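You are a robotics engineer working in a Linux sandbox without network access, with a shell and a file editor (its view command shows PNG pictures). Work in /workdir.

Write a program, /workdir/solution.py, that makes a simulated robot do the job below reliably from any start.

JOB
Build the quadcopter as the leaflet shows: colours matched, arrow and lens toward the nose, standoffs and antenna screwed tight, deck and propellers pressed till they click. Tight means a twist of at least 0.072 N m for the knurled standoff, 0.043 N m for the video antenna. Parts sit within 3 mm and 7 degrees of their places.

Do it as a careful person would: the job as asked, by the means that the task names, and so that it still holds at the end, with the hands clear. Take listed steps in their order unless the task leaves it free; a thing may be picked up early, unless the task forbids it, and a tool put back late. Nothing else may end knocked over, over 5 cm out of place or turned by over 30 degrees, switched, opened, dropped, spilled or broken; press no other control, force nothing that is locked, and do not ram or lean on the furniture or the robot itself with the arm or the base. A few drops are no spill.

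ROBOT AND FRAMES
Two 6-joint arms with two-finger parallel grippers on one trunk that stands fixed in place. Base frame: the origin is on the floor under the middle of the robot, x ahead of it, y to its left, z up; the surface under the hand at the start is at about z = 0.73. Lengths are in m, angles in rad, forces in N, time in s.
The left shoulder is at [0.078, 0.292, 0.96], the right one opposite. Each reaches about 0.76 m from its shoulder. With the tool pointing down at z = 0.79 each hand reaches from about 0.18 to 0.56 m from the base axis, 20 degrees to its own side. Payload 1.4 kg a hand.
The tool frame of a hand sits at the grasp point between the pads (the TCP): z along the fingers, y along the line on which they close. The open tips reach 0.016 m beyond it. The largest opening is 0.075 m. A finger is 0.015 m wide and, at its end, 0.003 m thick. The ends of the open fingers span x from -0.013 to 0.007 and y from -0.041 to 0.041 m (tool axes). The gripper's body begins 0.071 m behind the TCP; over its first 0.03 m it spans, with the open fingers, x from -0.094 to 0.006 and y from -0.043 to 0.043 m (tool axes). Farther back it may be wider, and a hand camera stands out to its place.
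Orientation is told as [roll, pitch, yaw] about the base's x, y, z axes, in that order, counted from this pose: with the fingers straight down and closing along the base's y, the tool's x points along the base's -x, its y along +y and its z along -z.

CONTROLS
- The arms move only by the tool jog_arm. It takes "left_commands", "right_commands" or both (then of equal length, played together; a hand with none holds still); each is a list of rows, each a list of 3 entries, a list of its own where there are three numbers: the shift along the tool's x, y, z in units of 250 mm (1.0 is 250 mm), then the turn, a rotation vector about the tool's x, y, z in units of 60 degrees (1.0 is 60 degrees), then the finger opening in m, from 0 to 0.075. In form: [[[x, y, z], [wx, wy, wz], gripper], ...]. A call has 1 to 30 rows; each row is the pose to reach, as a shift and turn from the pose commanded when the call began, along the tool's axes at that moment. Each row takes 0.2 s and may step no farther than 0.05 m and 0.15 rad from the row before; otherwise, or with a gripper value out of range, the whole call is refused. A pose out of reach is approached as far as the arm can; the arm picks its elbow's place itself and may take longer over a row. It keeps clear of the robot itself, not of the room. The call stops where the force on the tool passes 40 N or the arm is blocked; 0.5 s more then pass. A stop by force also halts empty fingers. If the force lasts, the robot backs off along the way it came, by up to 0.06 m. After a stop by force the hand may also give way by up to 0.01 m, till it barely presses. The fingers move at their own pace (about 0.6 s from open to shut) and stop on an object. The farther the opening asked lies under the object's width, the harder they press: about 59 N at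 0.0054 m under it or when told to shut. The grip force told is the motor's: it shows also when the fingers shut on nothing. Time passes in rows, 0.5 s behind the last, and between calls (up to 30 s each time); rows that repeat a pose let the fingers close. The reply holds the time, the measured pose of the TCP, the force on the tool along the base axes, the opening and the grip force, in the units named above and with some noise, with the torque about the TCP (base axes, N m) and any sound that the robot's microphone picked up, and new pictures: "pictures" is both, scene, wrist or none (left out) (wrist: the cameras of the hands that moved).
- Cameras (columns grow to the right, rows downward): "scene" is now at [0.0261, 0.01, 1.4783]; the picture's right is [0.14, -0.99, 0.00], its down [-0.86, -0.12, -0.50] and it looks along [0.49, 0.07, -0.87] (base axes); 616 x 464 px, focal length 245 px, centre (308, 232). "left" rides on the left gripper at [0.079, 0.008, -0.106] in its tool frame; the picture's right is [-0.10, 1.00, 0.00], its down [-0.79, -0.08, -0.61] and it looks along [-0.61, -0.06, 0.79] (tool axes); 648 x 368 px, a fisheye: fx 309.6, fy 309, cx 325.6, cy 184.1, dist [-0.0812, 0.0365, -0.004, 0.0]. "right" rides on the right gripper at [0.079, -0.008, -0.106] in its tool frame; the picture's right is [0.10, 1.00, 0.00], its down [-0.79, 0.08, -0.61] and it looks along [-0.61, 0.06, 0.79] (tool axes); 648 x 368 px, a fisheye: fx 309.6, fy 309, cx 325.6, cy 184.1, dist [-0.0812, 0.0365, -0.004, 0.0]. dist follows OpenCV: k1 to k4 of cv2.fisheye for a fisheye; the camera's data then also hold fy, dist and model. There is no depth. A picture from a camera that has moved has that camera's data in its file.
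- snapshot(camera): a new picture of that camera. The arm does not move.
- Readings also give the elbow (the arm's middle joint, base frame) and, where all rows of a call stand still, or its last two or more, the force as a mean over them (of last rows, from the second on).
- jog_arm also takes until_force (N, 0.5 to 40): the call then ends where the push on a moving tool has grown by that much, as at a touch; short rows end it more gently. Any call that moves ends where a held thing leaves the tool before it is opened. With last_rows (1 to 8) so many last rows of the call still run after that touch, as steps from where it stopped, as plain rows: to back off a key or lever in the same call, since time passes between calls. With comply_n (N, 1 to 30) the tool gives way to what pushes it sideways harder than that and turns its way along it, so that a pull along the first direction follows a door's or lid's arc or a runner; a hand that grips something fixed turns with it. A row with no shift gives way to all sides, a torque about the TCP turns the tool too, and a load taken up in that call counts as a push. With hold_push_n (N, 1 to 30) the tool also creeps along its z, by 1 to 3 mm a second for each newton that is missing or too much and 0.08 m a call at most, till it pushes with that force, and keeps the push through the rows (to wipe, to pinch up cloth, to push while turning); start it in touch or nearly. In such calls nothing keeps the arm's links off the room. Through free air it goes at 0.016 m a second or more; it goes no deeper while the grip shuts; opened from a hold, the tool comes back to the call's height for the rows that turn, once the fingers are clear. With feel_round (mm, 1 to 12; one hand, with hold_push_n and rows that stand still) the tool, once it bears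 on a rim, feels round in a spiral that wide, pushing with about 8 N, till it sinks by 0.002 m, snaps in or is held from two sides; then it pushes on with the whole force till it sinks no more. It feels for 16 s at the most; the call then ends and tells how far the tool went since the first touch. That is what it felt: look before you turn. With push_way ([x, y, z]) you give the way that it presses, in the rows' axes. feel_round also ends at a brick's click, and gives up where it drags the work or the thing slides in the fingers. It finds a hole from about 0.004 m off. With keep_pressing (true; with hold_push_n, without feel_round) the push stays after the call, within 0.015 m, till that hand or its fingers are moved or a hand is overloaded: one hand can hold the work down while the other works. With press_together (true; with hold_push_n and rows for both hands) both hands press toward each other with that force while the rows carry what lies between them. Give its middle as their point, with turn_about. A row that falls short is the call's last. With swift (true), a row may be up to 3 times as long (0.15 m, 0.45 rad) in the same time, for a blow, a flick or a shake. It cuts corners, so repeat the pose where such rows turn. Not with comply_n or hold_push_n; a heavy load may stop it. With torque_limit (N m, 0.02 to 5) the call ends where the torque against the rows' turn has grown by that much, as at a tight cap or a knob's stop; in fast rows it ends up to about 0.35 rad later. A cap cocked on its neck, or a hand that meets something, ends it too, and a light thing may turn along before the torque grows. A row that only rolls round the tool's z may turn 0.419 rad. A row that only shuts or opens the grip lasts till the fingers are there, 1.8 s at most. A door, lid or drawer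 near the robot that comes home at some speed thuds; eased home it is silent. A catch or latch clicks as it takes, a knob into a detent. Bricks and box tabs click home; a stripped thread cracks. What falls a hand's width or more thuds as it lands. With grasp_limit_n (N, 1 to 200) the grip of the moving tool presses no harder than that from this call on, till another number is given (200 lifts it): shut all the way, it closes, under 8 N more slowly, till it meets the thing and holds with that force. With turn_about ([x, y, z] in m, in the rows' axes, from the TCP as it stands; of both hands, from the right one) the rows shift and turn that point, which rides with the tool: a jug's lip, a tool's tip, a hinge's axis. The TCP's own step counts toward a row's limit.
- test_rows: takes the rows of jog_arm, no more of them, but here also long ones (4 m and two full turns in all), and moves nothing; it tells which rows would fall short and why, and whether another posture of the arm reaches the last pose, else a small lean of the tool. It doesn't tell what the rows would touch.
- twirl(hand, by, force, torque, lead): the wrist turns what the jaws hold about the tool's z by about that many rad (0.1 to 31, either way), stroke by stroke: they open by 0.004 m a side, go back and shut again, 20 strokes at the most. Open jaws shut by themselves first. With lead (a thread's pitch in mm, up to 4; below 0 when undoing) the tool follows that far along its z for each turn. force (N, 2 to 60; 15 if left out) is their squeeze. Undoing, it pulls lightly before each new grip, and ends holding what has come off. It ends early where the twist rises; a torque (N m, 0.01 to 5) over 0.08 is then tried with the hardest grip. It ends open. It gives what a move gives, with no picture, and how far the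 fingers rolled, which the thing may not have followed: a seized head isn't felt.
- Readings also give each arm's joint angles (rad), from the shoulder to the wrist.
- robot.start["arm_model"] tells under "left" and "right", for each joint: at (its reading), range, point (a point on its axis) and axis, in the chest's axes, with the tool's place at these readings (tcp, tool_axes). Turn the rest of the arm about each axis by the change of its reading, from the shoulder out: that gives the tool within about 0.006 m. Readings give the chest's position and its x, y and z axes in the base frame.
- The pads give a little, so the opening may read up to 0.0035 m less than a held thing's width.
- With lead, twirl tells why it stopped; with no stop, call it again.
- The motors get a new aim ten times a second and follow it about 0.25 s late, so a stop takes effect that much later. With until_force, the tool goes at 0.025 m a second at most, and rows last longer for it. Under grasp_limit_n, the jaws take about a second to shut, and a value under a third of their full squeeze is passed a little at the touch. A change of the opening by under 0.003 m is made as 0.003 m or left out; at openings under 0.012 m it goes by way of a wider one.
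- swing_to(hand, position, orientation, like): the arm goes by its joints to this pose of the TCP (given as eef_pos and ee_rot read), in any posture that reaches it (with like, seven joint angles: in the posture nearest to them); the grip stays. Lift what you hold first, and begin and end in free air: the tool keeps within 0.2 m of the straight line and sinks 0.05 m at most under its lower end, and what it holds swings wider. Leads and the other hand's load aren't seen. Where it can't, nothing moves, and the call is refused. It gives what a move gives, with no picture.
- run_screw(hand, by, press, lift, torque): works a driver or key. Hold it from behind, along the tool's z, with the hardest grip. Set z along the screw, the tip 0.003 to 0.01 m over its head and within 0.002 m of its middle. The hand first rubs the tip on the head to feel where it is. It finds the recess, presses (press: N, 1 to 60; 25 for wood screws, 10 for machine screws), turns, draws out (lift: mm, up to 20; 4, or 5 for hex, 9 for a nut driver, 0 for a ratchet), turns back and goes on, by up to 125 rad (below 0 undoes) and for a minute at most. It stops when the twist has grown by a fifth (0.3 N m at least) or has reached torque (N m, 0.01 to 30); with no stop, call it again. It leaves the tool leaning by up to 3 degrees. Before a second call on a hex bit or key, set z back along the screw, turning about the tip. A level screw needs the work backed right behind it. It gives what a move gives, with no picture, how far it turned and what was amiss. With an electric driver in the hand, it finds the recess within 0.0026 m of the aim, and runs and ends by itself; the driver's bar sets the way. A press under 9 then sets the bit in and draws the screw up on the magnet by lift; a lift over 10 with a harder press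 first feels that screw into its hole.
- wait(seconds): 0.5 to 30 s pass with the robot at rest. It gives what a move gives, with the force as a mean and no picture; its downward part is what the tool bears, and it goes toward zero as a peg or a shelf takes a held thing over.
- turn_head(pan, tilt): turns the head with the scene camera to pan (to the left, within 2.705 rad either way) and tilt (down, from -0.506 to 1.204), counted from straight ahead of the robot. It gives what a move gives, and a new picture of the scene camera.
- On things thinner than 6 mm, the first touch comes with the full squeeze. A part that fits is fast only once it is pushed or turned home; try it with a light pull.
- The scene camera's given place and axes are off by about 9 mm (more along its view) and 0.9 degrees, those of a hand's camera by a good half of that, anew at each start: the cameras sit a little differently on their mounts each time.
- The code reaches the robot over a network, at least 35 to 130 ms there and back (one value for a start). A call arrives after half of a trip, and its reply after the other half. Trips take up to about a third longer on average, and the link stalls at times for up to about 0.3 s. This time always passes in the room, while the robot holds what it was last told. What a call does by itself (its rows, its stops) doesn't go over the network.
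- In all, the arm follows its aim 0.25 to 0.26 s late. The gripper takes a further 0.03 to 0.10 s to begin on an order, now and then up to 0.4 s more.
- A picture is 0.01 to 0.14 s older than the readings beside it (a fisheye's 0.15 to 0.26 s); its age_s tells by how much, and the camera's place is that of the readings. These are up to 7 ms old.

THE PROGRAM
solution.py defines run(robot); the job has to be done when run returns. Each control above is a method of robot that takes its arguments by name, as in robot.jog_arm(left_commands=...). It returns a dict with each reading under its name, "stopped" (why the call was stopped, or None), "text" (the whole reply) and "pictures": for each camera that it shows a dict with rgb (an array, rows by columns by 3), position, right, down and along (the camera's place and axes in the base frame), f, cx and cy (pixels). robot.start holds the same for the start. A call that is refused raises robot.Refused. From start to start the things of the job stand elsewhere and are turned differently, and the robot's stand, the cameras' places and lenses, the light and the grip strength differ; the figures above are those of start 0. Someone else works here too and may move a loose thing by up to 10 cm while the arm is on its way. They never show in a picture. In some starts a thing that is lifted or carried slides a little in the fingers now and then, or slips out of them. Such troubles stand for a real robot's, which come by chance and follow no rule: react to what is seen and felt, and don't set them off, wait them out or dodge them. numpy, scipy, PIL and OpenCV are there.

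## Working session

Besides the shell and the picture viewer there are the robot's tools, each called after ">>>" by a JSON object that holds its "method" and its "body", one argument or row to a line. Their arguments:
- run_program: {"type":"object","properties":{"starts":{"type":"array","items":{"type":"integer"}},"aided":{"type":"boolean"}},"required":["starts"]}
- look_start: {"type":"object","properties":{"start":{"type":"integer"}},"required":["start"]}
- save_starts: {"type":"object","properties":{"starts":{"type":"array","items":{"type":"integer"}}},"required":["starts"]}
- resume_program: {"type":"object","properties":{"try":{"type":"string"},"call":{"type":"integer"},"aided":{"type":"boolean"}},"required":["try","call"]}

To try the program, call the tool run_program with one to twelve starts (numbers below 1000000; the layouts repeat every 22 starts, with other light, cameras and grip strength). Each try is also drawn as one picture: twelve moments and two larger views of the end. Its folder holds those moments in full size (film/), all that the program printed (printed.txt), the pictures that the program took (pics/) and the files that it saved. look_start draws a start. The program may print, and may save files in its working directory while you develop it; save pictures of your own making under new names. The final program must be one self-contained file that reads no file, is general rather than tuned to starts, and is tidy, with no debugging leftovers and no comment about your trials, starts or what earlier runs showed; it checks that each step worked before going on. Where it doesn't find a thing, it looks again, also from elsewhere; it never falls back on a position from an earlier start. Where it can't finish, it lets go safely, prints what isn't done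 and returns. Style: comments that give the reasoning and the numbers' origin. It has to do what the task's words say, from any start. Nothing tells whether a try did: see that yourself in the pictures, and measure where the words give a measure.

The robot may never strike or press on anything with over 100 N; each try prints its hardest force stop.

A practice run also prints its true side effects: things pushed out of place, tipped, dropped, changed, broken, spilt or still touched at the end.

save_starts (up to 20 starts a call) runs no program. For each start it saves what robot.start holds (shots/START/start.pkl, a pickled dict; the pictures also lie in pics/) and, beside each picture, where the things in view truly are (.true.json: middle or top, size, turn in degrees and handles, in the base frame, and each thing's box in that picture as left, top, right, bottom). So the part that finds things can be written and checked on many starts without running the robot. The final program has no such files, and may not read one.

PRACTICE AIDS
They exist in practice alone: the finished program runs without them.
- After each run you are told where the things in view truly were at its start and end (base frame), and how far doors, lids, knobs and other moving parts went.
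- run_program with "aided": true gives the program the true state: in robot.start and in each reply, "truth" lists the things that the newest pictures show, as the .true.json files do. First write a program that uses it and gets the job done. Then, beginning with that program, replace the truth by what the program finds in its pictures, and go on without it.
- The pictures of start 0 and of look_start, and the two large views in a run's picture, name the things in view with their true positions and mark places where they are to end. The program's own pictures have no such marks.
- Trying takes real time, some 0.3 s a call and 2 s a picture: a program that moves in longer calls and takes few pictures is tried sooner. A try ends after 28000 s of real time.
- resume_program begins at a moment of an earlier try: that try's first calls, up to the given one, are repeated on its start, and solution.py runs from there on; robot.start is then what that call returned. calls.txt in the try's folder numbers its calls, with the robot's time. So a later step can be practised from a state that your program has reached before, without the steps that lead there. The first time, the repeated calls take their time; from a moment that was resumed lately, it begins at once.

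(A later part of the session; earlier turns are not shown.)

```bash
cd /workdir && cat src/f_see.py src/i_grips.py
```

```text
# ---------------------------------------------------------------------------
# Pictures, and fitting a shape's edges to them.
# ---------------------------------------------------------------------------

TONES = np.array(list(PAINTS.values()))
ALIKE = (distances(TONES[:, 3:5], TONES[:, 3:5]) < 0.25) & (distances(TONES[:, :1], TONES[:, :1]) < 0.6)
# A fit's quality. True fits come to 0.6 to 0.9, false ones mostly stay under 0.4, those on a look-alike under 0.65.
SURE, GOOD, FAIR = 0.68, 0.5, 0.42
SHARPEN_HUE = np.array([1, 2, 2], np.float32)  # hue tells things apart better than brightness: shadows lack it


class Lens:
    """A fisheye after OpenCV's model."""

    def __init__(self, data):
        self.f, self.centre, self.k = np.array([data["f"], data["fy"]]), np.array([data["cx"], data["cy"]]), data["dist"]
        self.rows, self.columns = data["rgb"].shape[:2]
        self.grid = np.stack(np.meshgrid(np.arange(2, self.columns, 4), np.arange(2, self.rows, 4)), axis=-1) - 0.5
        flat = (self.grid - self.centre) / self.f
        angles = np.linspace(0, 1.5, 200)
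        off = np.interp(np.linalg.norm(flat, axis=2), self.bent(angles), angles)[..., None]
        self.rays = np.concatenate([unit(flat) * np.sin(off), np.cos(off)], axis=2)

    def bent(self, t):
        return t * (1 + t * t * (self.k[0] + t * t * (self.k[1] + t * t * self.k[2])))

    def project(self, P):
        r = np.hypot(P[..., 0], P[..., 1]) + 1e-12
        scale = self.bent(np.minimum(np.arctan2(r, P[..., 2]), 1.5)) / r
        return np.stack([P[..., k] * scale * float(self.f[k]) + float(self.centre[k]) for k in (0, 1)], axis=-1)

    def shows(self, uv):
        """Some lenses draw a dark circle just beyond 305 px."""
        u, v = uv[..., 0] - float(self.centre[0]), uv[..., 1] - float(self.centre[1])
        return (np.abs(uv[..., 1] - self.rows / 2) < self.rows / 2 - 3) & (u * u + v * v < 305 ** 2)


def sample(image, uv, how=cv2.INTER_LINEAR):
    uv = uv.astype(np.float32)
    return cv2.remap(image, uv[..., 0], uv[..., 1], how, borderMode=cv2.BORDER_REPLICATE)


def opponent(rgb):
    return cv2.transform(rgb, np.array([[1 / 3, 1 / 3, 1 / 3], [1, -1, 0], [0, 1, -1]], np.float32))


class Picture:
    """A hand camera's picture, with its colours relative to the table's around each pixel."""

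    def __init__(self, hand, data):
        self.hand, self.q, self.gap = hand, hand.q, hand.gap
        self.rgb, self.lens = data["rgb"], Lens(data)
        self.small = cv2.resize(self.rgb.astype(np.float32), self.lens.grid.shape[1::-1], interpolation=cv2.INTER_AREA) + 1
        self.masks, self.beside = {}, []
        self.recall()

    def recall(self):
        """Sets the belief's hand where it was for this picture."""
        self.hand.stand(self.q, self.gap)
        self.camera = self.hand.camera.pose
        self.eye, self.back = self.camera[:3, 3], inv(self.camera)

    def project(self, points):
        return self.lens.project(apply(self.back, points))

    def covered(self, pieces):
        """Where these pieces are in the picture."""
        mask = np.zeros(self.rgb.shape[:2], np.uint8)
        for shape, T in pieces:
            for hull in shape.hulls:
                P = apply(self.back @ T, hull)
                P = P[P[:, 2] > 0.3 * np.linalg.norm(P, axis=1)]
                if len(P) > 2:
                    cv2.fillConvexPoly(mask, cv2.convexHull(np.rint(self.lens.project(P)).astype(np.int32)), 1)
        return mask

    def free(self):
        """Where the hands hide nothing."""
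        if "free" not in self.masks:
            self.masks["free"] = 1 - cv2.dilate(self.covered(self.hand.pieces() + self.beside), np.ones((7, 7), np.uint8))
        return self.masks["free"]

    def bare(self, near, far, wide):
        """Which cells of the small picture look past the hand at that part of the table."""
        rays = self.lens.rays @ self.camera[:3, :3].T
        at = self.eye + rays * ((self.eye[2] - TABLE) / np.maximum(-rays[..., 2:], 1e-3))
        hand = cv2.dilate(self.covered(self.hand.pieces())[2::4, 2::4], np.ones((3, 3), np.uint8))
        return (hand == 0) & self.lens.shows(self.lens.grid) & (at[..., 0] > near) & (at[..., 0] < far) & (np.abs(at[..., 1]) < wide)

    def develop(self):
        """Evens out colour cast, exposure and soft shadows by the pixels of the table's hue."""
        small = opponent(self.small / self.hand.white)
        level = np.log(small[..., 0])
        weight = self.bare(0.15, 0.95, 0.6) * np.exp(-(np.hypot(small[..., 1], small[..., 2]) / small[..., 0] / 0.045) ** 2) + 1e-6
        order = np.argsort(level, axis=None)
        field = level.flat[order[np.searchsorted(np.cumsum(weight.flat[order]), weight.sum() / 2)]]
        for reach, tolerance in ((14, 0.45), (5, 0.25)):
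            w = weight * np.exp(-((level - field) / tolerance) ** 2 / 2)
            field = field + cv2.GaussianBlur(w * (level - field), (0, 0), reach) / (cv2.GaussianBlur(w, (0, 0), reach) + 0.02)
        field = cv2.resize(np.exp(field).astype(np.float32), self.rgb.shape[1::-1])
        colour = opponent(self.rgb / self.hand.white / field[..., None])
        self.colour = np.dstack([cv2.GaussianBlur(colour[..., 0], (0, 0), 0.6), cv2.GaussianBlur(colour[..., 1:], (0, 0), 0.9)])
        self.level = np.log(self.colour[..., 0] + 0.05)
        self.hue = self.colour[..., 1:] / (self.colour[..., :1] + 0.25)
        self.bare_odds = self.density(0)
        return self

    def density(self, paint):
        top, side, sd, a, b, along, across = TONES[paint].astype(np.float32)
        turn = np.arctan2(b, a)
        off = cv2.transform(self.hue, np.c_[rot_z(-turn)[:2, :2], [-np.hypot(a, b), 0]] / [[along], [across]])
        light = (self.level - np.clip(self.level, min(top, side), max(top, side))) / sd
        return (1 + (light ** 2 + off[..., 0] ** 2 + off[..., 1] ** 2) / 8) ** -5.5 / ((sd + abs(top - side) / 2.5) * along * across)

    def likeness(self, paint):
        """How surely each pixel has that paint rather than the table's or some other, from 0 to 1."""
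        if paint not in self.masks:
            odds = self.density(paint)
            self.masks[paint] = odds / (odds + (2 * self.bare_odds if paint else 0) + 6)
        return self.masks[paint]


def tone(paint, normal):
    """The colour expected of a face at an edge, and its spread. Things shade the table beside them, and the hand shades them."""
    top, side, sd, a, b, along, across = TONES[paint].T
    level = np.exp(np.where(paint == 0, -0.15, side + (top - side) * np.clip(normal[:, 2], 0, 1)))
    sd = np.where(paint == 0, 0.3, np.hypot(sd, 0.2))
    return np.c_[level - 0.05, a * (level + 0.2), b * (level + 0.2)], np.c_[sd * level, along * (level + 0.2), along * (level + 0.2)]


def clearness(step):
    """How well a step in colour of that size stands out from the grain."""
    return step ** 2 / (step ** 2 + 0.09 ** 2)


class Outline:
    """The edges of some pieces that a picture should show, as points about 3 px apart."""

    def __init__(self, picture, pieces, others, apart=3.0):
        f = picture.lens.f[0]
        points, normals = [], []
        for shape, T in pieces:
            P = apply(T, shape.points)
            distance = np.linalg.norm(P - picture.eye, axis=1)
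            ray = (P - picture.eye) / distance[:, None]
            facing = np.einsum("nkj,nj->nk", shape.sides, ray @ T[:3, :3]) < 0
            across = np.cross(ray, shape.tangents @ T[:3, :3].T)
            length = np.linalg.norm(across, axis=1)
            keep = ((facing[:, 0] != facing[:, 1]) | (shape.sharp & facing[:, 0])) & (length > 0.25)
            keep &= shape.rank < shape.spacing * length * f / distance / apart
            points.append(P[keep])
            normals.append(across[keep] / length[keep, None])
        P, across = np.vstack(points), np.vstack(normals)
        keep = picture.lens.shows(picture.project(P))
        P, across = P[keep], across[keep]
        distance = np.linalg.norm(P - picture.eye, axis=1)
        ray = (P - picture.eye) / distance[:, None]
        # Rays to either side tell which paints meet at each point, and whether it is hidden.
        self.steps = np.array([0, -0.9, 0.9, -2.5, 2.5])
        rays = unit(ray + across * self.steps[:, None, None] / f).reshape(-1, 3)
        own = cast(pieces, picture.eye, rays)
        rest = cast(others, picture.eye, rays)
        mine = own[0] < rest[0]
        depth, paint = (np.where(mine, a, b).reshape(5, -1) for a, b in zip(own[:2], rest[:2]))
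        normal = np.where(mine[:, None], own[2], rest[2]).reshape(5, -1, 3)
        differ = (paint[1] != paint[2]) | (((normal[1] * normal[2]).sum(axis=1) < 0.7) & (paint[1] != PAINT_NO["finger"]))
        keep = (depth[0] > distance - 0.0004) & differ & mine.reshape(5, -1)[1:3].any(axis=0)
        self.points, self.paint, self.mine = P[keep], paint[:, keep], mine.reshape(5, -1)[:, keep]
        self.gain = across[keep] * f / distance[keep, None]
        self.uv = picture.project(self.points)
        self.way = picture.project(self.points + across[keep] * distance[keep, None] / f) - self.uv
        (a, da), (b, db) = tone(paint[1, keep], normal[1, keep]), tone(paint[2, keep], normal[2, keep])
        self.contrast, self.doubt = b - a, np.hypot(da, db) + 0.02

    def __len__(self):
        return len(self.points)

    def slopes(self, centre):
        """Pixels across each edge for a small motion told at centre."""
        return np.c_[self.gain, np.cross(self.points - centre, self.gain)]

    def scan(self, picture, reach):
        """Looks along each point's normal for steps in colour of the kind expected there."""
        offsets = np.arange(-reach - 1, reach + 1.01, 0.5)
        colour = sample(picture.colour, self.uv[:, None] + self.way[:, None] * offsets[:, None], cv2.INTER_CUBIC)
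        step = colour[:, 4:] - colour[:, :-4]
        size = np.linalg.norm(step * SHARPEN_HUE, axis=2)
        seen, due = step / self.doubt[:, None], (self.contrast / self.doubt)[:, None]
        share = np.clip((seen * due).sum(axis=2) / ((due * due).sum(axis=2) + 1e-6), 0.3, 1.1)
        odd = ((seen - share[..., None] * due) ** 2).sum(axis=2) / share ** 2
        low, mid, high = size[:, :-2], size[:, 1:-1], size[:, 2:]
        self.offsets = offsets[3:-3] + np.clip(0.25 * (low - high) / np.minimum(low - 2 * mid + high, -1e-6), -0.25, 0.25)
        self.worth = ((mid >= low) & (mid > high)) * clearness(mid) * (0.05 + 0.95 / (1 + (odd[:, 1:-1] / 6) ** 2))
        self.brighter = np.sign(step[:, 1:-1, 0])

    def nearest(self, expected, sigma):
        """The best step near the expected offsets: where it is, its weight, and on which side it is brighter."""
        worth = self.worth * np.exp(-0.5 * ((self.offsets - expected[:, None]) / sigma) ** 2)
        best = np.arange(len(self)), worth.argmax(axis=1)
        return self.offsets[best], worth[best], self.brighter[best]

    def agreement(self, picture, shifts):
        """How well the paints beside the edges agree with the picture, for each shift in pixels."""
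        score, total = np.zeros(len(shifts)), 1e-9
        for own in (True, False):
            for paint in np.unique(self.paint[3:][self.mine[3:] == own]):
                k, i = np.nonzero((self.paint[3:] == paint) & (self.mine[3:] == own))
                uv = (self.uv[i] + self.way[i] * self.steps[3 + k, None])[::len(i) // 80 + 1]
                weight = np.sqrt(len(i)) * (1 if own else 0.6)
                score += weight * sample(picture.likeness(paint), uv + shifts[:, None]).mean(axis=1)
                total += weight
        return score / total


class Fit:
    """The pose of a rigid set of pieces in one picture, sought from T within the covariance S."""

    def __init__(self, picture, pieces, others, T, S):
        self.quality = self.support = self.paints = 0.0
        self.count, self.pose, self.shifted = 0, T, False
        local = [(shape, inv(T) @ where) for shape, where in pieces]

        def outline(apart=3.0):
            return Outline(picture, [(shape, self.pose @ where) for shape, where in local], others, apart)

        edges = outline()
        if len(edges) < 10:
            return
        J = edges.slopes(T[:3, 3])
        doubt = np.sqrt(np.percentile(((J @ S) * J).sum(axis=1), 80))
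        if doubt > 1.5:
            self.pose = self.slid(picture, edges, S)
        prior = np.linalg.inv(S + spread(0.2, 0.2, 0.2, 0.2))
        rounds = [(4, 3, 2.2), (2.2, 1.6, 1.2)] if doubt > 1.5 else [(2.2, 1.6, 1.2)]
        for sigmas in rounds + [(1.2, 0.9, 0.8, 0.8)]:
            edges = outline()
            if len(edges) < 10:
                return
            edges.scan(picture, int(2 * sigmas[0] + 2))
            J, before, x = edges.slopes(self.pose[:3, 3]), step_between(T, self.pose), np.zeros(6)
            for sigma in sigmas:
                offset, weight, brighter = edges.nearest(J @ x, sigma)
                # Blur in a picture with gamma moves all edges a little toward their dark or bright side.
                K = np.c_[J, brighter]
                A, b = (K.T * weight) @ K / (0.7 * sigma) ** 2, (K.T * weight) @ offset / (0.7 * sigma) ** 2
                A[6, 6] += 1 / 0.2 ** 2
                self.bias = b[6] / A[6, 6]
                A, b = A[:6, :6] - np.outer(A[:6, 6], A[:6, 6]) / A[6, 6], b[:6] - A[:6, 6] * b[6] / A[6, 6]
                x = np.linalg.solve(A + prior, b - prior @ before)
            self.pose = moved(self.pose, x)
        self.information, self.pull = A, b + A @ before
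        self.count, self.edges = len(edges), edges
        due = clearness(0.7 * np.linalg.norm(edges.contrast * SHARPEN_HUE, axis=1))
        self.support = float(np.minimum(edges.nearest(J @ x, 1.0)[1], due) @ due / (due @ due))
        self.paints = float(edges.agreement(picture, np.zeros((1, 2)))[0])
        self.quality = np.sqrt(self.support * self.paints)

    def slid(self, picture, edges, S):
        """The pose after the likeliest shift across the line of sight."""
        middle = edges.points.mean(axis=0)
        flow = (picture.project(middle + np.eye(3) * 1e-4) - picture.project(middle)).T @ lever(middle - self.pose[:3, 3])[:3] / 1e-4
        C = flow @ S @ flow.T
        reach = min(3 * np.sqrt(C.diagonal().max()), 60)
        shifts = np.stack(np.meshgrid(*[np.linspace(-reach, reach, 2 * int(reach / 2.5) + 3)] * 2), axis=-1).reshape(-1, 2)
        cost = ((shifts @ np.linalg.inv(C)) * shifts).sum(axis=1)
        shifts, cost = shifts[cost < 11], cost[cost < 11]
        best = shifts[np.argmax(edges.agreement(picture, shifts) - 0.006 * cost)]
        return moved(self.pose, S @ flow.T @ np.linalg.solve(C, best))


# ---------------------------------------------------------------------------
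# The ways to hold each thing, and the ways it can lie.
# ---------------------------------------------------------------------------

def across_y(width, x0, x1, z0, z1):
    """Two faces for the pads: the pose of a rectangle midway between them, its size, and their distance (mm)."""
    return [(pose(None, np.array([(x0 + x1) / 2, 0, (z0 + z1) / 2]) * MM), (x1 - x0, z1 - z0), width)]


def spun(pinches, turn, x=0):
    return [(pose(rot_z(turn), (x * MM, 0, 0)) @ T, size, width) for T, size, width in pinches]


def across_x(*numbers):
    return spun(across_y(*numbers), np.pi / 2)


def all_round(width, z0, z1, x=0):
    return [pinch for k in range(8) for pinch in spun(across_y(width, -1.5, 1.5, z0, z1), k * np.pi / 8, x)]


def square(width, z0, z1):
    return across_y(width, -width / 2, width / 2, z0, z1) + across_x(width, -width / 2, width / 2, z0, z1)


PINCHES = {
    "frame": across_x(64, -34, 34, BED - 3, BED) + across_x(29, 47, 73, BED, BED + 9) + across_x(33, -65, -43, BED, BED + 8),
    "clamp plate": square(58, 0, 3) + [pinch for a in DIAGONALS for pinch in spun(across_y(28.6, 11.5, 14.5, 3, 25.5), a - np.pi / 4)]
    + [pinch for a in DIAGONALS[:2] for pinch in spun(across_y(39.4, -1.5, 1.5, 3, 25.5), a)],
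    "standoff": all_round(12, 0, 30) + [(pose(rot_x(np.pi / 2), (0, 0, 18 * MM)), (7, 7), 36)],
    "power board": square(36, 0, 8.8),
    "flight controller": square(36, 0, 11.5),
    "receiver": across_y(16, -13, 13, 0, 19) + across_x(26, -8, 8, 0, 19),
    "nose camera": across_x(22, -11, 11, 0, 22.4),
    "antenna": all_round(15, 55.8, 70.8),
    "deck": across_x(37.6, -34, 34, 3, 12.6) + across_y(68, -18, 18, 3, 12.6),
    "battery": across_x(30, -28, 28, 1.6, 25.7) + across_y(60, -13, 13, 1.6, 25.7),
}
for _colour in ("red", "blue"):
    PINCHES[_colour + " arm"] = across_y(15.9, 42, 71, BED, BED + 5.2) + all_round(27.4, 24, 37, MOTOR)
    PINCHES[_colour + " propeller"] = all_round(13.1, 0, 12)
PAD_MIDDLE = np.array([-0.0015, 0, 0.010])  # of the circle that fits into the end of a pad
SPARE = 0.0035  # between an open finger and the thing
# What is screwed is held from straight above, with the fingertips at this height (mm): on a standoff, over the plate's pins.
SCREWED = {"standoff": 24.3, "antenna": 58}


@lru_cache(None)
def centre_of_mass(shape):
    return np.average(shape.middles, axis=0, weights=[ConvexHull(points).volume for points, _ in shape.solids])


@lru_cache(None)
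def grips(kind):
    """The tool's poses in the thing's axes, the widths, and the costs. A grip is the better the more
    of the pads it uses, against turning too, and the nearer it is to the middle of the weight."""
    x, z = (v.ravel() for v in np.meshgrid(np.arange(-25, 6, 1.0), np.arange(-8.5, 16, 1.0)))
    pad = np.c_[x, 0 * x, z][x > -7.4 - 0.736 * (16 - z)] * MM - PAD_MIDDLE
    leans = np.array([rot_y(k * 7.5 * DEG) @ DOWN @ flip for k in range(48) for flip in (np.eye(3), rot_z(np.pi))])
    weight, found, known = centre_of_mass(SHAPES[kind]), [], {}
    for T, size, width in PINCHES[kind]:
        if size not in known:
            half = np.array(size) / 2
            u = np.linspace(-1, 1, 2 * int(min(half[0] / 4, 3)) + 3) * (half[0] - 2) if half[0] > 4 else (-4.6, -3.3, 0, 3.3, 4.6)
            v = np.linspace(-half[1] + min(6.3, half[1] * 4), half[1] + 4.8, 5 + int(half[1] / 2))
            spots = np.array([(a, 0, b) for a in u for b in v]) * MM
            on = (pad @ leans.transpose(0, 2, 1))[:, None] + spots[:, None]
            inside = (np.abs(on[..., ::2]) < half * MM).all(axis=-1)
            area = inside.sum(axis=-1)
            # On a narrow face the pad needn't reach beyond the middle.
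            i, j = np.nonzero((area >= 12) & ((half[0] > 4) | (np.outer(leans[:, 0, 2], spots[:, 0]) < -0.3 * np.abs(spots[:, 0]) + 1e-9)))
            on, inside, area = on[i, j], inside[i, j, :, None], area[i, j]
            middle = (on * inside).sum(axis=1) / area[:, None]
            lever_arm = np.sqrt((((on - middle[:, None]) * inside) ** 2).sum(axis=(1, 2)) / area)
            known[size] = pose(leans[i], spots[j] - leans[i] @ PAD_MIDDLE), middle, 25 / area + 0.003 / lever_arm
        poses, middle, cost = known[size]
        off = np.linalg.norm(apply(T, middle) - weight, axis=1)
        found.append((T @ poses, np.full(len(cost), width * MM), cost + off / 0.04 + (size[0] < 8 and width > 20) * 3))
    if kind in SCREWED:
        poses = pose(rot_z(np.arange(24) * 15 * DEG) @ DOWN, (0, 0, (SCREWED[kind] + 16) * MM))
        found.append((poses, np.full(24, PINCHES[kind][0][2] * MM), np.full(24, 2.0)))
    return [np.concatenate(column) for column in zip(*found)]


@lru_cache(None)
def rests(kind):
    """The turns in which the thing lies stably, the most upright first: on those faces of its hull that its weight is over."""
    shape = SHAPES[kind]
    hull, weight = ConvexHull(shape.corners), centre_of_mass(shape)
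    normals, offsets = hull.equations[:, :3], hull.equations[:, 3]
    feet = weight - normals * (normals @ weight + offsets)[:, None]
    stable = (feet @ normals.T + offsets).max(axis=1) < 1e-6
    areas = np.linalg.norm(np.cross(*np.diff(shape.corners[hull.simplices], axis=1).transpose(1, 0, 2)), axis=1)
    areas = (normals @ normals.T > 0.9995) @ areas
    downs = []
    for i in np.argsort(-areas):
        if stable[i] and areas[i] > areas.max() / 8 and all((spins(kind) @ normals[i] @ down).max() < np.cos(20 * DEG) for down in downs):
            downs.append(normals[i])
    return [swing(down, -UP) if down[2] < 0.999 else rot_x(np.pi) for down in sorted(downs, key=lambda down: down[2])]
```

```bash
cd /workdir && cat src/a0_base.py src/b_solid.py src/c_parts.py | head -340; cat ed.py; cat boot.py; cat mk
```

```text
from functools import cached_property, lru_cache, partial

import cv2
import numpy as np
from scipy.linalg import block_diag
from scipy.spatial import ConvexHull
from scipy.spatial.transform import Rotation

MM = 1e-3
DEG = np.pi / 180
UP = np.array([0.0, 0.0, 1.0])


# ---------------------------------------------------------------------------
# Poses are 4 x 4 matrices, in metres. Most functions also take stacks of them.
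# ---------------------------------------------------------------------------

def rot(axis, a):
    R, i, j = np.zeros(np.shape(a) + (3, 3)), (axis + 1) % 3, (axis + 2) % 3
    R[..., axis, axis] = 1
    R[..., i, i] = R[..., j, j] = np.cos(a)
    R[..., j, i], R[..., i, j] = np.sin(a), -np.sin(a)
    return R


rot_x, rot_y, rot_z = (partial(rot, axis) for axis in range(3))


def rot_of(vector):
    return cv2.Rodrigues(np.asarray(vector, float))[0]


def vector_of(R):
    return Rotation.from_matrix(R).as_rotvec()


def pose(R=None, p=(0, 0, 0)):
    R = np.eye(3) if R is None else R
    T = np.zeros(np.broadcast_shapes(R.shape[:-2], np.shape(p)[:-1]) + (4, 4))
    T[..., :3, :3], T[..., :3, 3], T[..., 3, 3] = R, p, 1
    return T


def inv(T):
    return pose(T[:3, :3].T, -T[:3, :3].T @ T[:3, 3])


def apply(T, points):
    return np.asarray(points, float) @ T[:3, :3].T + T[:3, 3]


def shifted(T, by):
    return pose(T[..., :3, :3], T[..., :3, 3] + by)


def raised(T, by):
    return shifted(T, np.multiply.outer(by, UP))


def moved(T, step):
    """T shifted by step[:3] and turned about its own origin by step[3:]."""
    return pose(rot_of(step[3:]) @ T[..., :3, :3], T[..., :3, 3] + step[:3])


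def step_between(A, B):
    """The step that moved() needs to get from A to B."""
    return np.r_[B[:3, 3] - A[:3, 3], vector_of(B[:3, :3] @ A[:3, :3].T)]


def spread(xy, z, tilt, yaw):
    """A pose's covariance from standard deviations in mm and degrees."""
    return np.diag(np.array([xy * MM, xy * MM, z * MM, tilt * DEG, tilt * DEG, yaw * DEG]) ** 2)


def norm(v):
    return float(np.linalg.norm(v))


def unit(v):
    return v / np.maximum(np.linalg.norm(v, axis=-1, keepdims=True), 1e-12)


def distances(A, B):
    """From each of the points A to each of the points B."""
    return np.sqrt(sum((A[..., :, None, k] - B[..., None, :, k]) ** 2 for k in range(A.shape[-1])))


def wrap(a):
    return (a + np.pi) % (2 * np.pi) - np.pi


def yaw_of(T):
    return np.arctan2(T[1, 0] - T[0, 1], T[0, 0] + T[1, 1])


def angle_between(a, b):
    return float(np.arctan2(norm(np.cross(a, b)), np.dot(a, b)))


def swing(a, b):
    """The least rotation that takes the direction a to b."""
    return rot_of(unit(np.cross(a, b)) * angle_between(a, b))


# ---------------------------------------------------------------------------
# Shapes: unions of convex solids, given in mm, that rays can be cast at.
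# ---------------------------------------------------------------------------

def prism(outline, z0, z1, paint):
    return np.array([(x, y, z) for z in (z0, z1) for x, y in outline], float), paint


def box(x0, x1, y0, y1, z0, z1, paint):
    return prism([(x0, y0), (x1, y0), (x1, y1), (x0, y1)], z0, z1, paint)


def lathe(x, y, profile, paint, n=16):
    """An upright round solid from (radius, z) pairs, as wide on average as the true circle."""
    a = (np.arange(n) + 0.5) * 2 * np.pi / n
    k = np.pi / n / np.sin(np.pi / n)
    return np.array([(x + k * r * np.cos(t), y + k * r * np.sin(t), z) for r, z in profile for t in a]), paint


def rod(x, y, r, z0, z1, paint, n=16):
    return lathe(x, y, [(r, z0), (r, z1)], paint, n)


def turned(solid, R, shift=(0, 0, 0)):
    return solid[0] @ R.T + shift, solid[1]


def fence(x, y0, y1, wall, z0, z1, paint):
    """Four walls round the floor from -x to x and from y0 to y1."""
    return [box(-x - wall, -x, y0 - wall, y1 + wall, z0, z1, paint),
            box(x, x + wall, y0 - wall, y1 + wall, z0, z1, paint),
            box(-x, x, y0 - wall, y0, z0, z1, paint), box(-x, x, y1, y1 + wall, z0, z1, paint)]


class Shape:
    """Planes for ray casting, and points along the edges for fitting to pictures."""

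    def __init__(self, solids, spacing=1.2):
        self.solids = solids
        faces, ends, sides, part, first = [], [], [], [], 0
        for points, _ in solids:
            hull = ConvexHull(points)
            eq = hull.equations
            face = (np.abs(eq[:, None] - eq[None]).max(axis=2) < 1e-5).argmax(axis=1)
            faces.append(eq[np.unique(face)] * [1, 1, 1, MM])
            for i, others in enumerate(hull.neighbors):
                for k, j in enumerate(others):
                    if i < j and face[i] != face[j]:
                        a, b = np.delete(hull.simplices[i], k)
                        n = int(np.ceil(norm(points[a] - points[b]) / spacing - 0.2))
                        ends += [(first + a, first + b)] * n
                        sides += [(eq[i, :3], eq[j, :3])] * n
                        part += list((np.arange(n) + 0.5) / max(n, 1))
            first += len(points)
        self.corners = np.vstack([p for p, _ in solids]) * MM
        self.ends, self.part, self.sides = np.array(ends), np.array(part)[:, None], np.array(sides)
        # Any share of the points, taken by rank, lies evenly along the edges.
        self.spacing, self.rank = spacing * MM, np.arange(len(ends)) * 0.618034 % 1
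        a, b = self.corners[self.ends[:, 0]], self.corners[self.ends[:, 1]]
        self.points, self.tangents = a + (b - a) * self.part, unit(b - a)
        self.sharp = (self.sides[:, 0] * self.sides[:, 1]).sum(axis=1) < np.cos(50 * DEG)
        self.faces = faces
        owner = np.repeat(np.arange(len(solids)), [len(p) for p, _ in solids])
        self.hulls = [np.vstack([self.corners[owner == k], self.points[(owner[self.ends[:, 0]] == k) & (self.rank < 0.06)]])
                      for k in range(len(solids))]
        self.paint = np.array([PAINT_NO[c] for _, c in solids])
        self.middles = np.array([(p.min(axis=0) + p.max(axis=0)) / 2 for p, _ in solids]) * MM
        self.radii = np.array([np.linalg.norm(p * MM - m, axis=1).max() for (p, _), m in zip(solids, self.middles)])
        self.low, self.high = self.corners.min(axis=0), self.corners.max(axis=0)
        self.middle = (self.low + self.high) / 2
        self.radius = np.linalg.norm(self.corners - self.middle, axis=1).max()

    def cast(self, origin, rays, depth, paint, normal, R):
        """Enters the hits that are nearer than depth; R turns the normals into the caller's axes."""
        to = self.middles - origin
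        along = rays @ to.T
        near = (along ** 2 > (to ** 2).sum(axis=1) - self.radii ** 2) & (along > -self.radii)
        for k in np.flatnonzero(near.any(axis=0)):
            i = np.flatnonzero(near[:, k])
            planes = self.faces[k]
            slope = rays[i] @ planes[:, :3].T
            t = -(planes[:, :3] @ origin + planes[:, 3]) / np.where(slope == 0, 1e-12, slope)
            enter = np.where(slope < 0, t, -np.inf)
            face = enter.argmax(axis=1)
            enter = enter.max(axis=1)
            hit = (enter < np.where(slope < 0, np.inf, t).min(axis=1)) & (enter > 0) & (enter < depth[i])
            i = i[hit]
            depth[i], paint[i], normal[i] = enter[hit], self.paint[k], planes[face[hit], :3] @ R.T


def cast(things, origin, rays):
    """Depth, paint and normal of what the rays hit first among things, a list of (shape, pose)."""
    depth, paint, normal = np.full(len(rays), 9.0), np.zeros(len(rays), int), np.zeros((len(rays), 3))
    for shape, T in things:
        to = apply(T, shape.middle) - origin
        if ((rays @ to) ** 2 > to @ to - shape.radius ** 2).any():
            shape.cast(apply(inv(T), origin), rays @ T[:3, :3], depth, paint, normal, T[:3, :3])
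    return depth, paint, normal


# ---------------------------------------------------------------------------
# The things of the job, measured in close pictures (mm). Each has z up as it
# is built in; the frame's nose, the arrow and the lens point along y.
# ---------------------------------------------------------------------------

DIAGONALS = [np.pi / 4 + k * np.pi / 2 for k in range(4)]
PATCHES = ["red", "blue", "red", "blue"]
STUD, PEG, PIN, MOTOR = 33.94, 16.97, 18.38, 127.3  # from the frame's middle, along a diagonal
BED = 14.3  # the frame's upper face
# The leaflet is an A3 sheet; the middles of its figures and of its blank spots, leftward and upward.
LEAFLET_LEAN = rot_y(30 * DEG)
FIGURES = [(164, 219), (-159, 222), (164, 120), (83, 132), (4, 132), (-78, 125), (-159, 130), (165, 36), (42, 50), (-119, 46)]
BLANKS = [(102, 78), (-18, 78), (102, 18), (-18, 18), (-60, 46), (-180, 46), (192, 18), (138, 18), (110, 156), (32, 156),
          (-24, 156), (108, 106), (56, 106), (-22, 106), (-130, 282), (-180, 282), (-60, 20), (-180, 76)]


def fourfold(*solids):
    return [turned(solid, rot_z(a)) for a in DIAGONALS for solid in solids]


def post(x, r, z0, z1, paint="steel"):
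    return lathe(x, 0, [(r, z0), (r, z1 - 1), (r - 1, z1)], paint, 12)


def hole(x, r, z):
    return rod(x, 0, r, z, z + 0.05, "hole", 12)


def frame_solids():
    body = [(s * x, t * y) for s in (1, -1) for t in (1, -1) for x, y in ((32, 34), (18, 42.5))]
    solids = [prism(body, BED - 3, BED, "black"), box(-18, 18, -88, 78, BED - 3, BED, "black")]
    solids += [turned(box(10, 38.2, -6.15, 6.15, BED, BED + 0.1, paint), rot_z(a))
               for a, paint in zip(DIAGONALS, PATCHES)]
    solids += fourfold(post(STUD, 2, BED, BED + 16.5), post(PEG, 1.6, BED, BED + 6.3),
                       rod(34.5, 0, 5.7, 0, BED - 3, "hole"))
    solids += [box(-11.6, 11.6, y - 4.7, y + 4.7, 0, BED - 3, "hole") for y in (64, -72)]
    solids += fence(12, 49, 73, 2.5, BED, BED + 9, "orange")[:3] + [box(-12, 12, 73, 75.5, BED, BED + 4.3, "orange")]
    solids += fence(14, -63, -45, 2.5, BED, BED + 8, "orange")
    return solids + [rod(0, -79, 6, BED, BED + 4, "brass"), rod(0, -79, 2.7, BED + 4, BED + 10, "brass", 12)]


def motor_arm_solids(paint):
    """Along x, with the origin where the frame's middle will be."""
    top = BED + 5.2
    return [box(11, MOTOR, -7.95, 7.95, BED, top, "black"), rod(MOTOR, 0, 14.9, BED - 0.3, top - 0.3, "black", 24),
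            rod(MOTOR, 0, 13.4, top - 0.3, 24, "hole", 24),
            lathe(MOTOR, 0, [(13.7, 24), (13.7, 37), (11.5, 39.1)], paint, 24), post(MOTOR, 2, 39.1, 47.5),
            box(71.9, 84.2, -8.4, 8.4, BED - 0.45, top + 0.45, paint), hole(PEG, 2.2, top), hole(STUD, 2.2, top),
            lathe(MOTOR, 0, [(8.5, -0.3), (11.1, BED - 0.3)], "hole")]


def propeller_solids(paint, twist):
    blade = np.array([(x, s * w, 3.44 + s * w * twist + d) for x, w in ((5.6, 4.1), (27.7, 8), (50, 5.9), (62, 1.95))
                      for s in (1, -1) for d in (-0.6, 0.6)]), paint
    return [lathe(0, 0, [(6.55, 0), (6.55, 12), (5.6, 15.2), (3.1, 17.3)], paint), blade, turned(blade, rot_z(np.pi))]


def bevelled(x, y, height, e, paint):
    return np.array([(s * (x - a), t * (y - b), z) for s in (1, -1) for t in (1, -1)
                     for a, b, d in ((0, e, e), (e, 0, e), (e, e, 0)) for z in (d, height - d)]), paint


def power_board_solids():
    chips = [box(x - 2.4, x + 2.4, y - 2, y + 2, 8.8, 8.9, "chip") for x in (-7, 0, 7) for y in (-13, -5, 5, 13)]
    pads = [box(x - 2.1, x + 2.1, -9.5, 9.5, 8.8, 8.9, "pad") for x in (-15.6, 15.6)]
    return [box(-18, 18, -18, 18, 0, 7.4, "slate"), box(-18, 18, -18, 18, 7.4, 8.8, "green")] + chips + pads + fourfold(hole(PIN, 1.75, 8.8))


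def finger_solids(side):
    """One finger in the tool's axes, with its pad at y = 0."""
    kink = [(-25.8, 0.6, -9), (-25.8, 3.6, -9), (6, 0.5, -9), (6, 6.5, -9)]
    tip = [(x, y, z) for x, z in ((-7.4, 16), (4.5, 16), (6, 14)) for y in (0.4, 2.7)]
    back = [(-48, 0.9, -39.2), (-48, 11, -39.2), (-48, 2.4, -60), (-48, 22, -60)]
    root = [(5.7, 0.7, -60), (6.8, 22.9, -51), (6, 25.8, -60)]
    slide = [(x, y, z) for x, z in ((-62, -47), (-95, -54), (-95, -66), (-48, -66)) for y in (0, 20)]
    return [turned((np.array(points, float) * [1, side, 1], "finger"), rot_y(0.5 * DEG), (0.3, 0, 0))
            for points in (tip + kink, kink + back + root, back + slide)]


SHAPES = {
    "frame": Shape(frame_solids()),
    "red arm": Shape(motor_arm_solids("red")),
    "blue arm": Shape(motor_arm_solids("blue")),
    "clamp plate": Shape([box(-29, 29, -29, 29, 0, 3, "grey")] + fourfold(hole(STUD, 2.2, 3), rod(PIN, 0, 1.3, 3, 25.5, "steel", 12))),
    "standoff": Shape([lathe(0, 0, [(5.2, 0), (6, 8), (6, 22), (5.2, 30)], "brass"), post(0, 2, 30, 36), hole(0, 2.2, -0.05)]),
    "power board": Shape(power_board_solids()),
    "flight controller": Shape([box(-18, 18, -18, 18, 0, 11.5, "purple"), box(-3.5, 3.5, -15, 1, 11.5, 11.6, "label"),
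                                prism([(-9.8, 1), (9.8, 1), (0, 15.4)], 11.5, 11.6, "label")] + fourfold(hole(PIN, 1.8, 11.5))),
    "receiver": Shape([bevelled(13, 8, 19, 0.8, "yellow")]),
    "nose camera": Shape([box(-11, 11, -11, 11, 0, 22.4, "white"), turned(rod(0, 0, 6.4, 11, 22.3, "hole"), rot_x(-np.pi / 2), (0, 0, 12.5))]),
    "antenna": Shape([lathe(0, 0, [(6, 0), (6, 8), (3.3, 10.7)], "brass"), rod(0, 0, 2.25, 10.7, 54.3, "black", 12),
                      lathe(0, 0, [(6, 54.3), (7.5, 55.8), (7.5, 70.8), (6, 72.3)], "teal")]),
    "deck": Shape([box(-29, 29, -35, 35, 0, 3, "black")] + fence(15.8, -31, 31, 3, 3, 12.6, "orange") + fourfold(hole(STUD, 2.75, 3))),
    "battery": Shape([bevelled(15, 30, 27.3, 1.6, "pack"), box(-11.2, 11.2, -23.4, 23.4, 27.3, 27.4, "print")]),
    "red propeller": Shape(propeller_solids("red", 0.32)),
    "blue propeller": Shape(propeller_solids("blue", -0.32)),
    "bar": Shape([box(-111.5, 111.5, -12.5, 12.5, 0, 11.5, "white")], 2.5),
    "stand": Shape([box(-102.5, 102.5, -35, 35, 0, 2, "white")] + [box(x - 20.5, x + 20.5, -20.5, 20.5, 2, 11, "white") for x in (-57, 57)], 2.5),
    "rack": Shape([box(-113, 113, -20, 20, 0, 2, "white")] + [rod(46 * k, 0, 1.5, 2, 8, "white", 6) for k in range(-2, 3)], 2.5),
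    "leaflet": Shape([turned(box(0, 1, -210, 210, 0, 297, "white"), LEAFLET_LEAN)], 8),
    "table": Shape([box(-352, 352, -510, 510, -25, 0, "table")], 8),
}
# The things and their numbers, those that are easiest to tell first.
KINDS = {"frame": 1, "red arm": 2, "blue arm": 2, "red propeller": 2, "blue propeller": 2, "deck": 1,
         "flight controller": 1, "power board": 1, "receiver": 1, "battery": 1, "antenna": 1, "standoff": 4,
         "stand": 1, "bar": 1, "rack": 1, "clamp plate": 1, "nose camera": 1}
FLAT = ("stand", "bar", "rack")  # things may lie on these
FIXED = FLAT + ("leaflet",)
LANDMARKS = ("frame", "red propeller", "blue propeller", "power board", "receiver", "battery")
SYMMETRY = {"clamp plate": 4, "power board": 2, "receiver": 2, "battery": 2, "deck": 2, "red propeller": 2,
            "blue propeller": 2, "standoff": 16, "antenna": 16, "stand": 2, "bar": 2, "rack": 2}
# In how many turns each is tried once it is found, as its outline from above hardly tells them apart.
TURNS = {"frame": 2, "flight controller": 4, "power board": 2, "receiver": 6, "nose camera": 12, "battery": 4}
# Where things go: what bears them, their places on it (mm), and from how far above these they are guided.
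CORNERS = [(STUD * np.cos(a), STUD * np.sin(a)) for a in DIAGONALS]
SEATS = {
    "red arm": ("frame", [pose(rot_z(a)) for a in DIAGONALS[::2]], 16.5),
    "blue arm": ("frame", [pose(rot_z(a)) for a in DIAGONALS[1::2]], 16.5),
    "clamp plate": ("frame", [pose(None, (0, 0, 20.7 * MM))], 10.1),
    "standoff": ("frame", [pose(None, np.array([x, y, 23.7]) * MM) for x, y in CORNERS], 7.1),
    "power board": ("clamp plate", [pose(None, (0, 0, 3 * MM))], 22.5),
    "flight controller": ("clamp plate", [pose(None, (0, 0, 11.8 * MM))], 13.7),
    "receiver": ("frame", [pose(None, np.array([0, -54, BED]) * MM)], 8),
    "nose camera": ("frame", [pose(None, np.array([0, 61, BED]) * MM)], 9),
    "antenna": ("frame", [pose(None, np.array([0, -79, 18.8]) * MM)], 6.8),
    "deck": ("frame", [pose(None, (0, 0, 53.7 * MM))], 6),
    "battery": ("deck", [pose(None, (0, 0, 3 * MM))], 9.6),
    "red propeller": ("red arm", [pose(None, np.array([MOTOR, 0, 39.1]) * MM)], 8.4),
    "blue propeller": ("blue arm", [pose(None, np.array([MOTOR, 0, 39.1]) * MM)], 8.4),
}
FINGERS = [Shape(finger_solids(side), 1.5) for side in (1, -1)]
PALM = Shape([box(-94, 7, -44, 44, -84, -61, "finger"), rod(-44, 0, 30, -198, -84, "finger")], 8)
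for _finger in FINGERS:  # only the free ends are true enough to be fitted
    _finger.rank[(_finger.points[:, 2] < -0.05) | (_finger.points[:, 0] < -0.04)] = np.inf
def sub(f,a,b):
    f=f if '.' in f else [x for x in __import__('glob').glob('/workdir/src/%s_*.py'%f)][0]
    s=open(f).read();assert s.count(a)==1,(f,s.count(a),a);open(f,'w').write(s.replace(a,b))
def between(f,a,z,b):
    "replace from a up to (not including) z"
    f=f if '.' in f else [x for x in __import__('glob').glob('/workdir/src/%s_*.py'%f)][0]
    s=open(f).read();assert s.count(a)==1,(f,s.count(a),a);i=s.index(a);j=s.index(z,i+1) if z else len(s);open(f,'w').write(s[:i]+b+s[j:])
exec(open('dev.py').read())
S9=[44,45,46,47,48,49,57,58,59,60,61,62]
SA=S9+[50,51,52,53,54,55,78,63]
def load(s,run=None,n=16):
    run=run or ('009' if s in S9 else '015')
    C=calls(f'{run}_start{s}');W=World([Arm(n,C[0][2]) for n in('left','right')]);pics=[]
    for name,kw,r,*_ in C[1:]:
        if name=='snapshot':
            h=W.hands[kw['camera']=='right'];p=Picture(h,r['pictures'][h.name]);p.beside=W.hands[kw['camera']!='right'].pieces();pics.append(p)
            if len(pics)==n: break
        else:
            for h in W.hands: h.arm.read(r);h.stand(h.arm.q,h.arm.gap)
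    return W,pics
KEEP=('stud','local','errors','found','quality','built','white','q','gap')
def state(W):
    B=W.belief.bodies
    return W.belief.P.copy(),[{**{k:v for k,v in vars(b).items() if k in KEEP},'_p':B.index(b.parent) if getattr(b,'parent',None) is not None else None} for b in B],W.table,W.site
def set_state(W,st):
    B=W.belief.bodies;W.belief.P=st[0].astype(float);W.table,W.site=st[2:4]
    for b,v in zip(B,st[1]):
        v=dict(v);p=v.pop('_p');vars(b).update(v)
        if hasattr(b,'parent'): b.parent=None if p is None else B[p]
    for h in W.hands: h.correct(0)
def reload(s,pics=True):
    if pics: W,pics=load(s)
    else:
        r=pickle.load(open('shots/0/start.pkl','rb'));W=World([Arm(n,r) for n in('left','right')]);pics=[]
    set_state(W,pickle.load(open(f'v/w{s}.pkl','rb')))
    for p in pics: p.recall();p.develop()
    return W,pics
def rays_at(lens,uv):
    flat=(uv-lens.centre)/lens.f;a=np.linspace(0,1.5,200);off=np.interp(np.linalg.norm(flat,axis=-1),lens.bent(a),a)[...,None]
    return np.concatenate([unit(flat)*np.sin(off),np.cos(off)],axis=-1)
def pixels(p,pieces,others):
    m=p.covered(pieces);v,u=np.nonzero(cv2.dilate(m,np.ones((5,5),np.uint8)));r=rays_at(p.lens,np.c_[u,v].astype(float))@p.camera[:3,:3].T
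    d,pa,n=cast(pieces,p.eye,r);d2=cast(others,p.eye,r)[0];pa=np.where(d<d2,pa,0)
    lab=np.zeros(m.shape,np.uint8);lab[v,u]=pa;k=np.ones((3,3),np.uint8)
    ok=(cv2.erode(lab,k)==cv2.dilate(lab,k))[v,u]&(pa>0)&p.lens.shows(np.c_[u,v])
    return np.c_[pa,n[:,2],p.level[v,u],p.hue[v,u]][ok]
def compare(W,s,least=.66):
    T=truth(s);out=[]
    for t in W.things:
        c=[x for x in T if x[0]==t.kind]
        if not t.found: out.append(t.kind+' MISSING');continue
        txt='%s %.2f'%(t.kind[:3]+t.kind.split()[-1][:1],t.quality)
        if c:
            x=min(c,key=lambda x:norm(apply(x[1],t.shape.middle)-t.middle));d=norm(apply(x[1],t.shape.middle)-t.middle)/MM;n=SYMMETRY.get(t.kind,1)
            a=wrap((yaw_of(t.pose)-yaw_of(x[1]))*n)/n/DEG
            if d>18 or abs(a)>6: txt+=' OFF %.0f/%.0f'%(d,a)
        if t.quality<least or 'OFF' in txt: out.append(txt)
    return ', '.join(out)
def show(W,t,p,size=220,**kw):
    p.recall();e=Outline(p,t.pieces(),p.hand.pieces()+[x for o in W.known(t) for x in o.pieces()]);return overlay(p,e.uv if len(e) else p.project(t.middle[None]),size=size,**kw)
def topview(W,text='',sc=.62):
    im=np.full((720,1240,3),200,np.uint8);P=lambda p:np.rint(np.stack([(.62-p[...,1])*1000,(.82-p[...,0])*1000],-1)).astype(np.int32)
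    h=SHAPES['table'].high;cv2.rectangle(im,tuple(P(W.table+h)),tuple(P(W.table-h)),(255,255,255),-1)
    for a in W.hands: cv2.circle(im,tuple(P(a.arm.base)),470,(170,170,170),1);cv2.circle(im,tuple(P(a.arm.base)),600,(170,170,170),1)
    if W.site is not None:
        for q in P(apply(W.site,FOOTPRINT)): cv2.circle(im,tuple(q),2,(255,0,255),-1)
    for t in sorted(W.known(),key=lambda t:t.middle[2]-(t.kind in FIXED)):
        for hull,pa in zip(t.shape.hulls,t.shape.paint):
            top,_,_,a,b=TONES[pa][:5];l=np.exp(top)*150;c=np.clip([l-l*(a+2*b)/3,l+l*(b-a)/3,l+l*(2*a+b)/3],0,255)
            cv2.fillConvexPoly(im,cv2.convexHull(P(apply(t.pose,hull))),c.tolist())
        if not t.built and t.kind.split()[-1] not in('arm','propeller')+FIXED: cv2.putText(im,t.kind.split()[-1][:4]+' %.0f'%(W.bottom(t)*1000-730),tuple(P(t.middle)+(12,-12)),0,.6,(0,0,255),1,cv2.LINE_AA)
    cv2.putText(im,text,(10,30),0,1,(0,0,0),2);return cv2.resize(im,None,fx=sc,fy=sc,interpolation=cv2.INTER_AREA)
#!/bin/bash
cd /workdir; cat src/*.py devtail.py ${1:-ex.py} > solution.py; python3 -m py_compile solution.py
```

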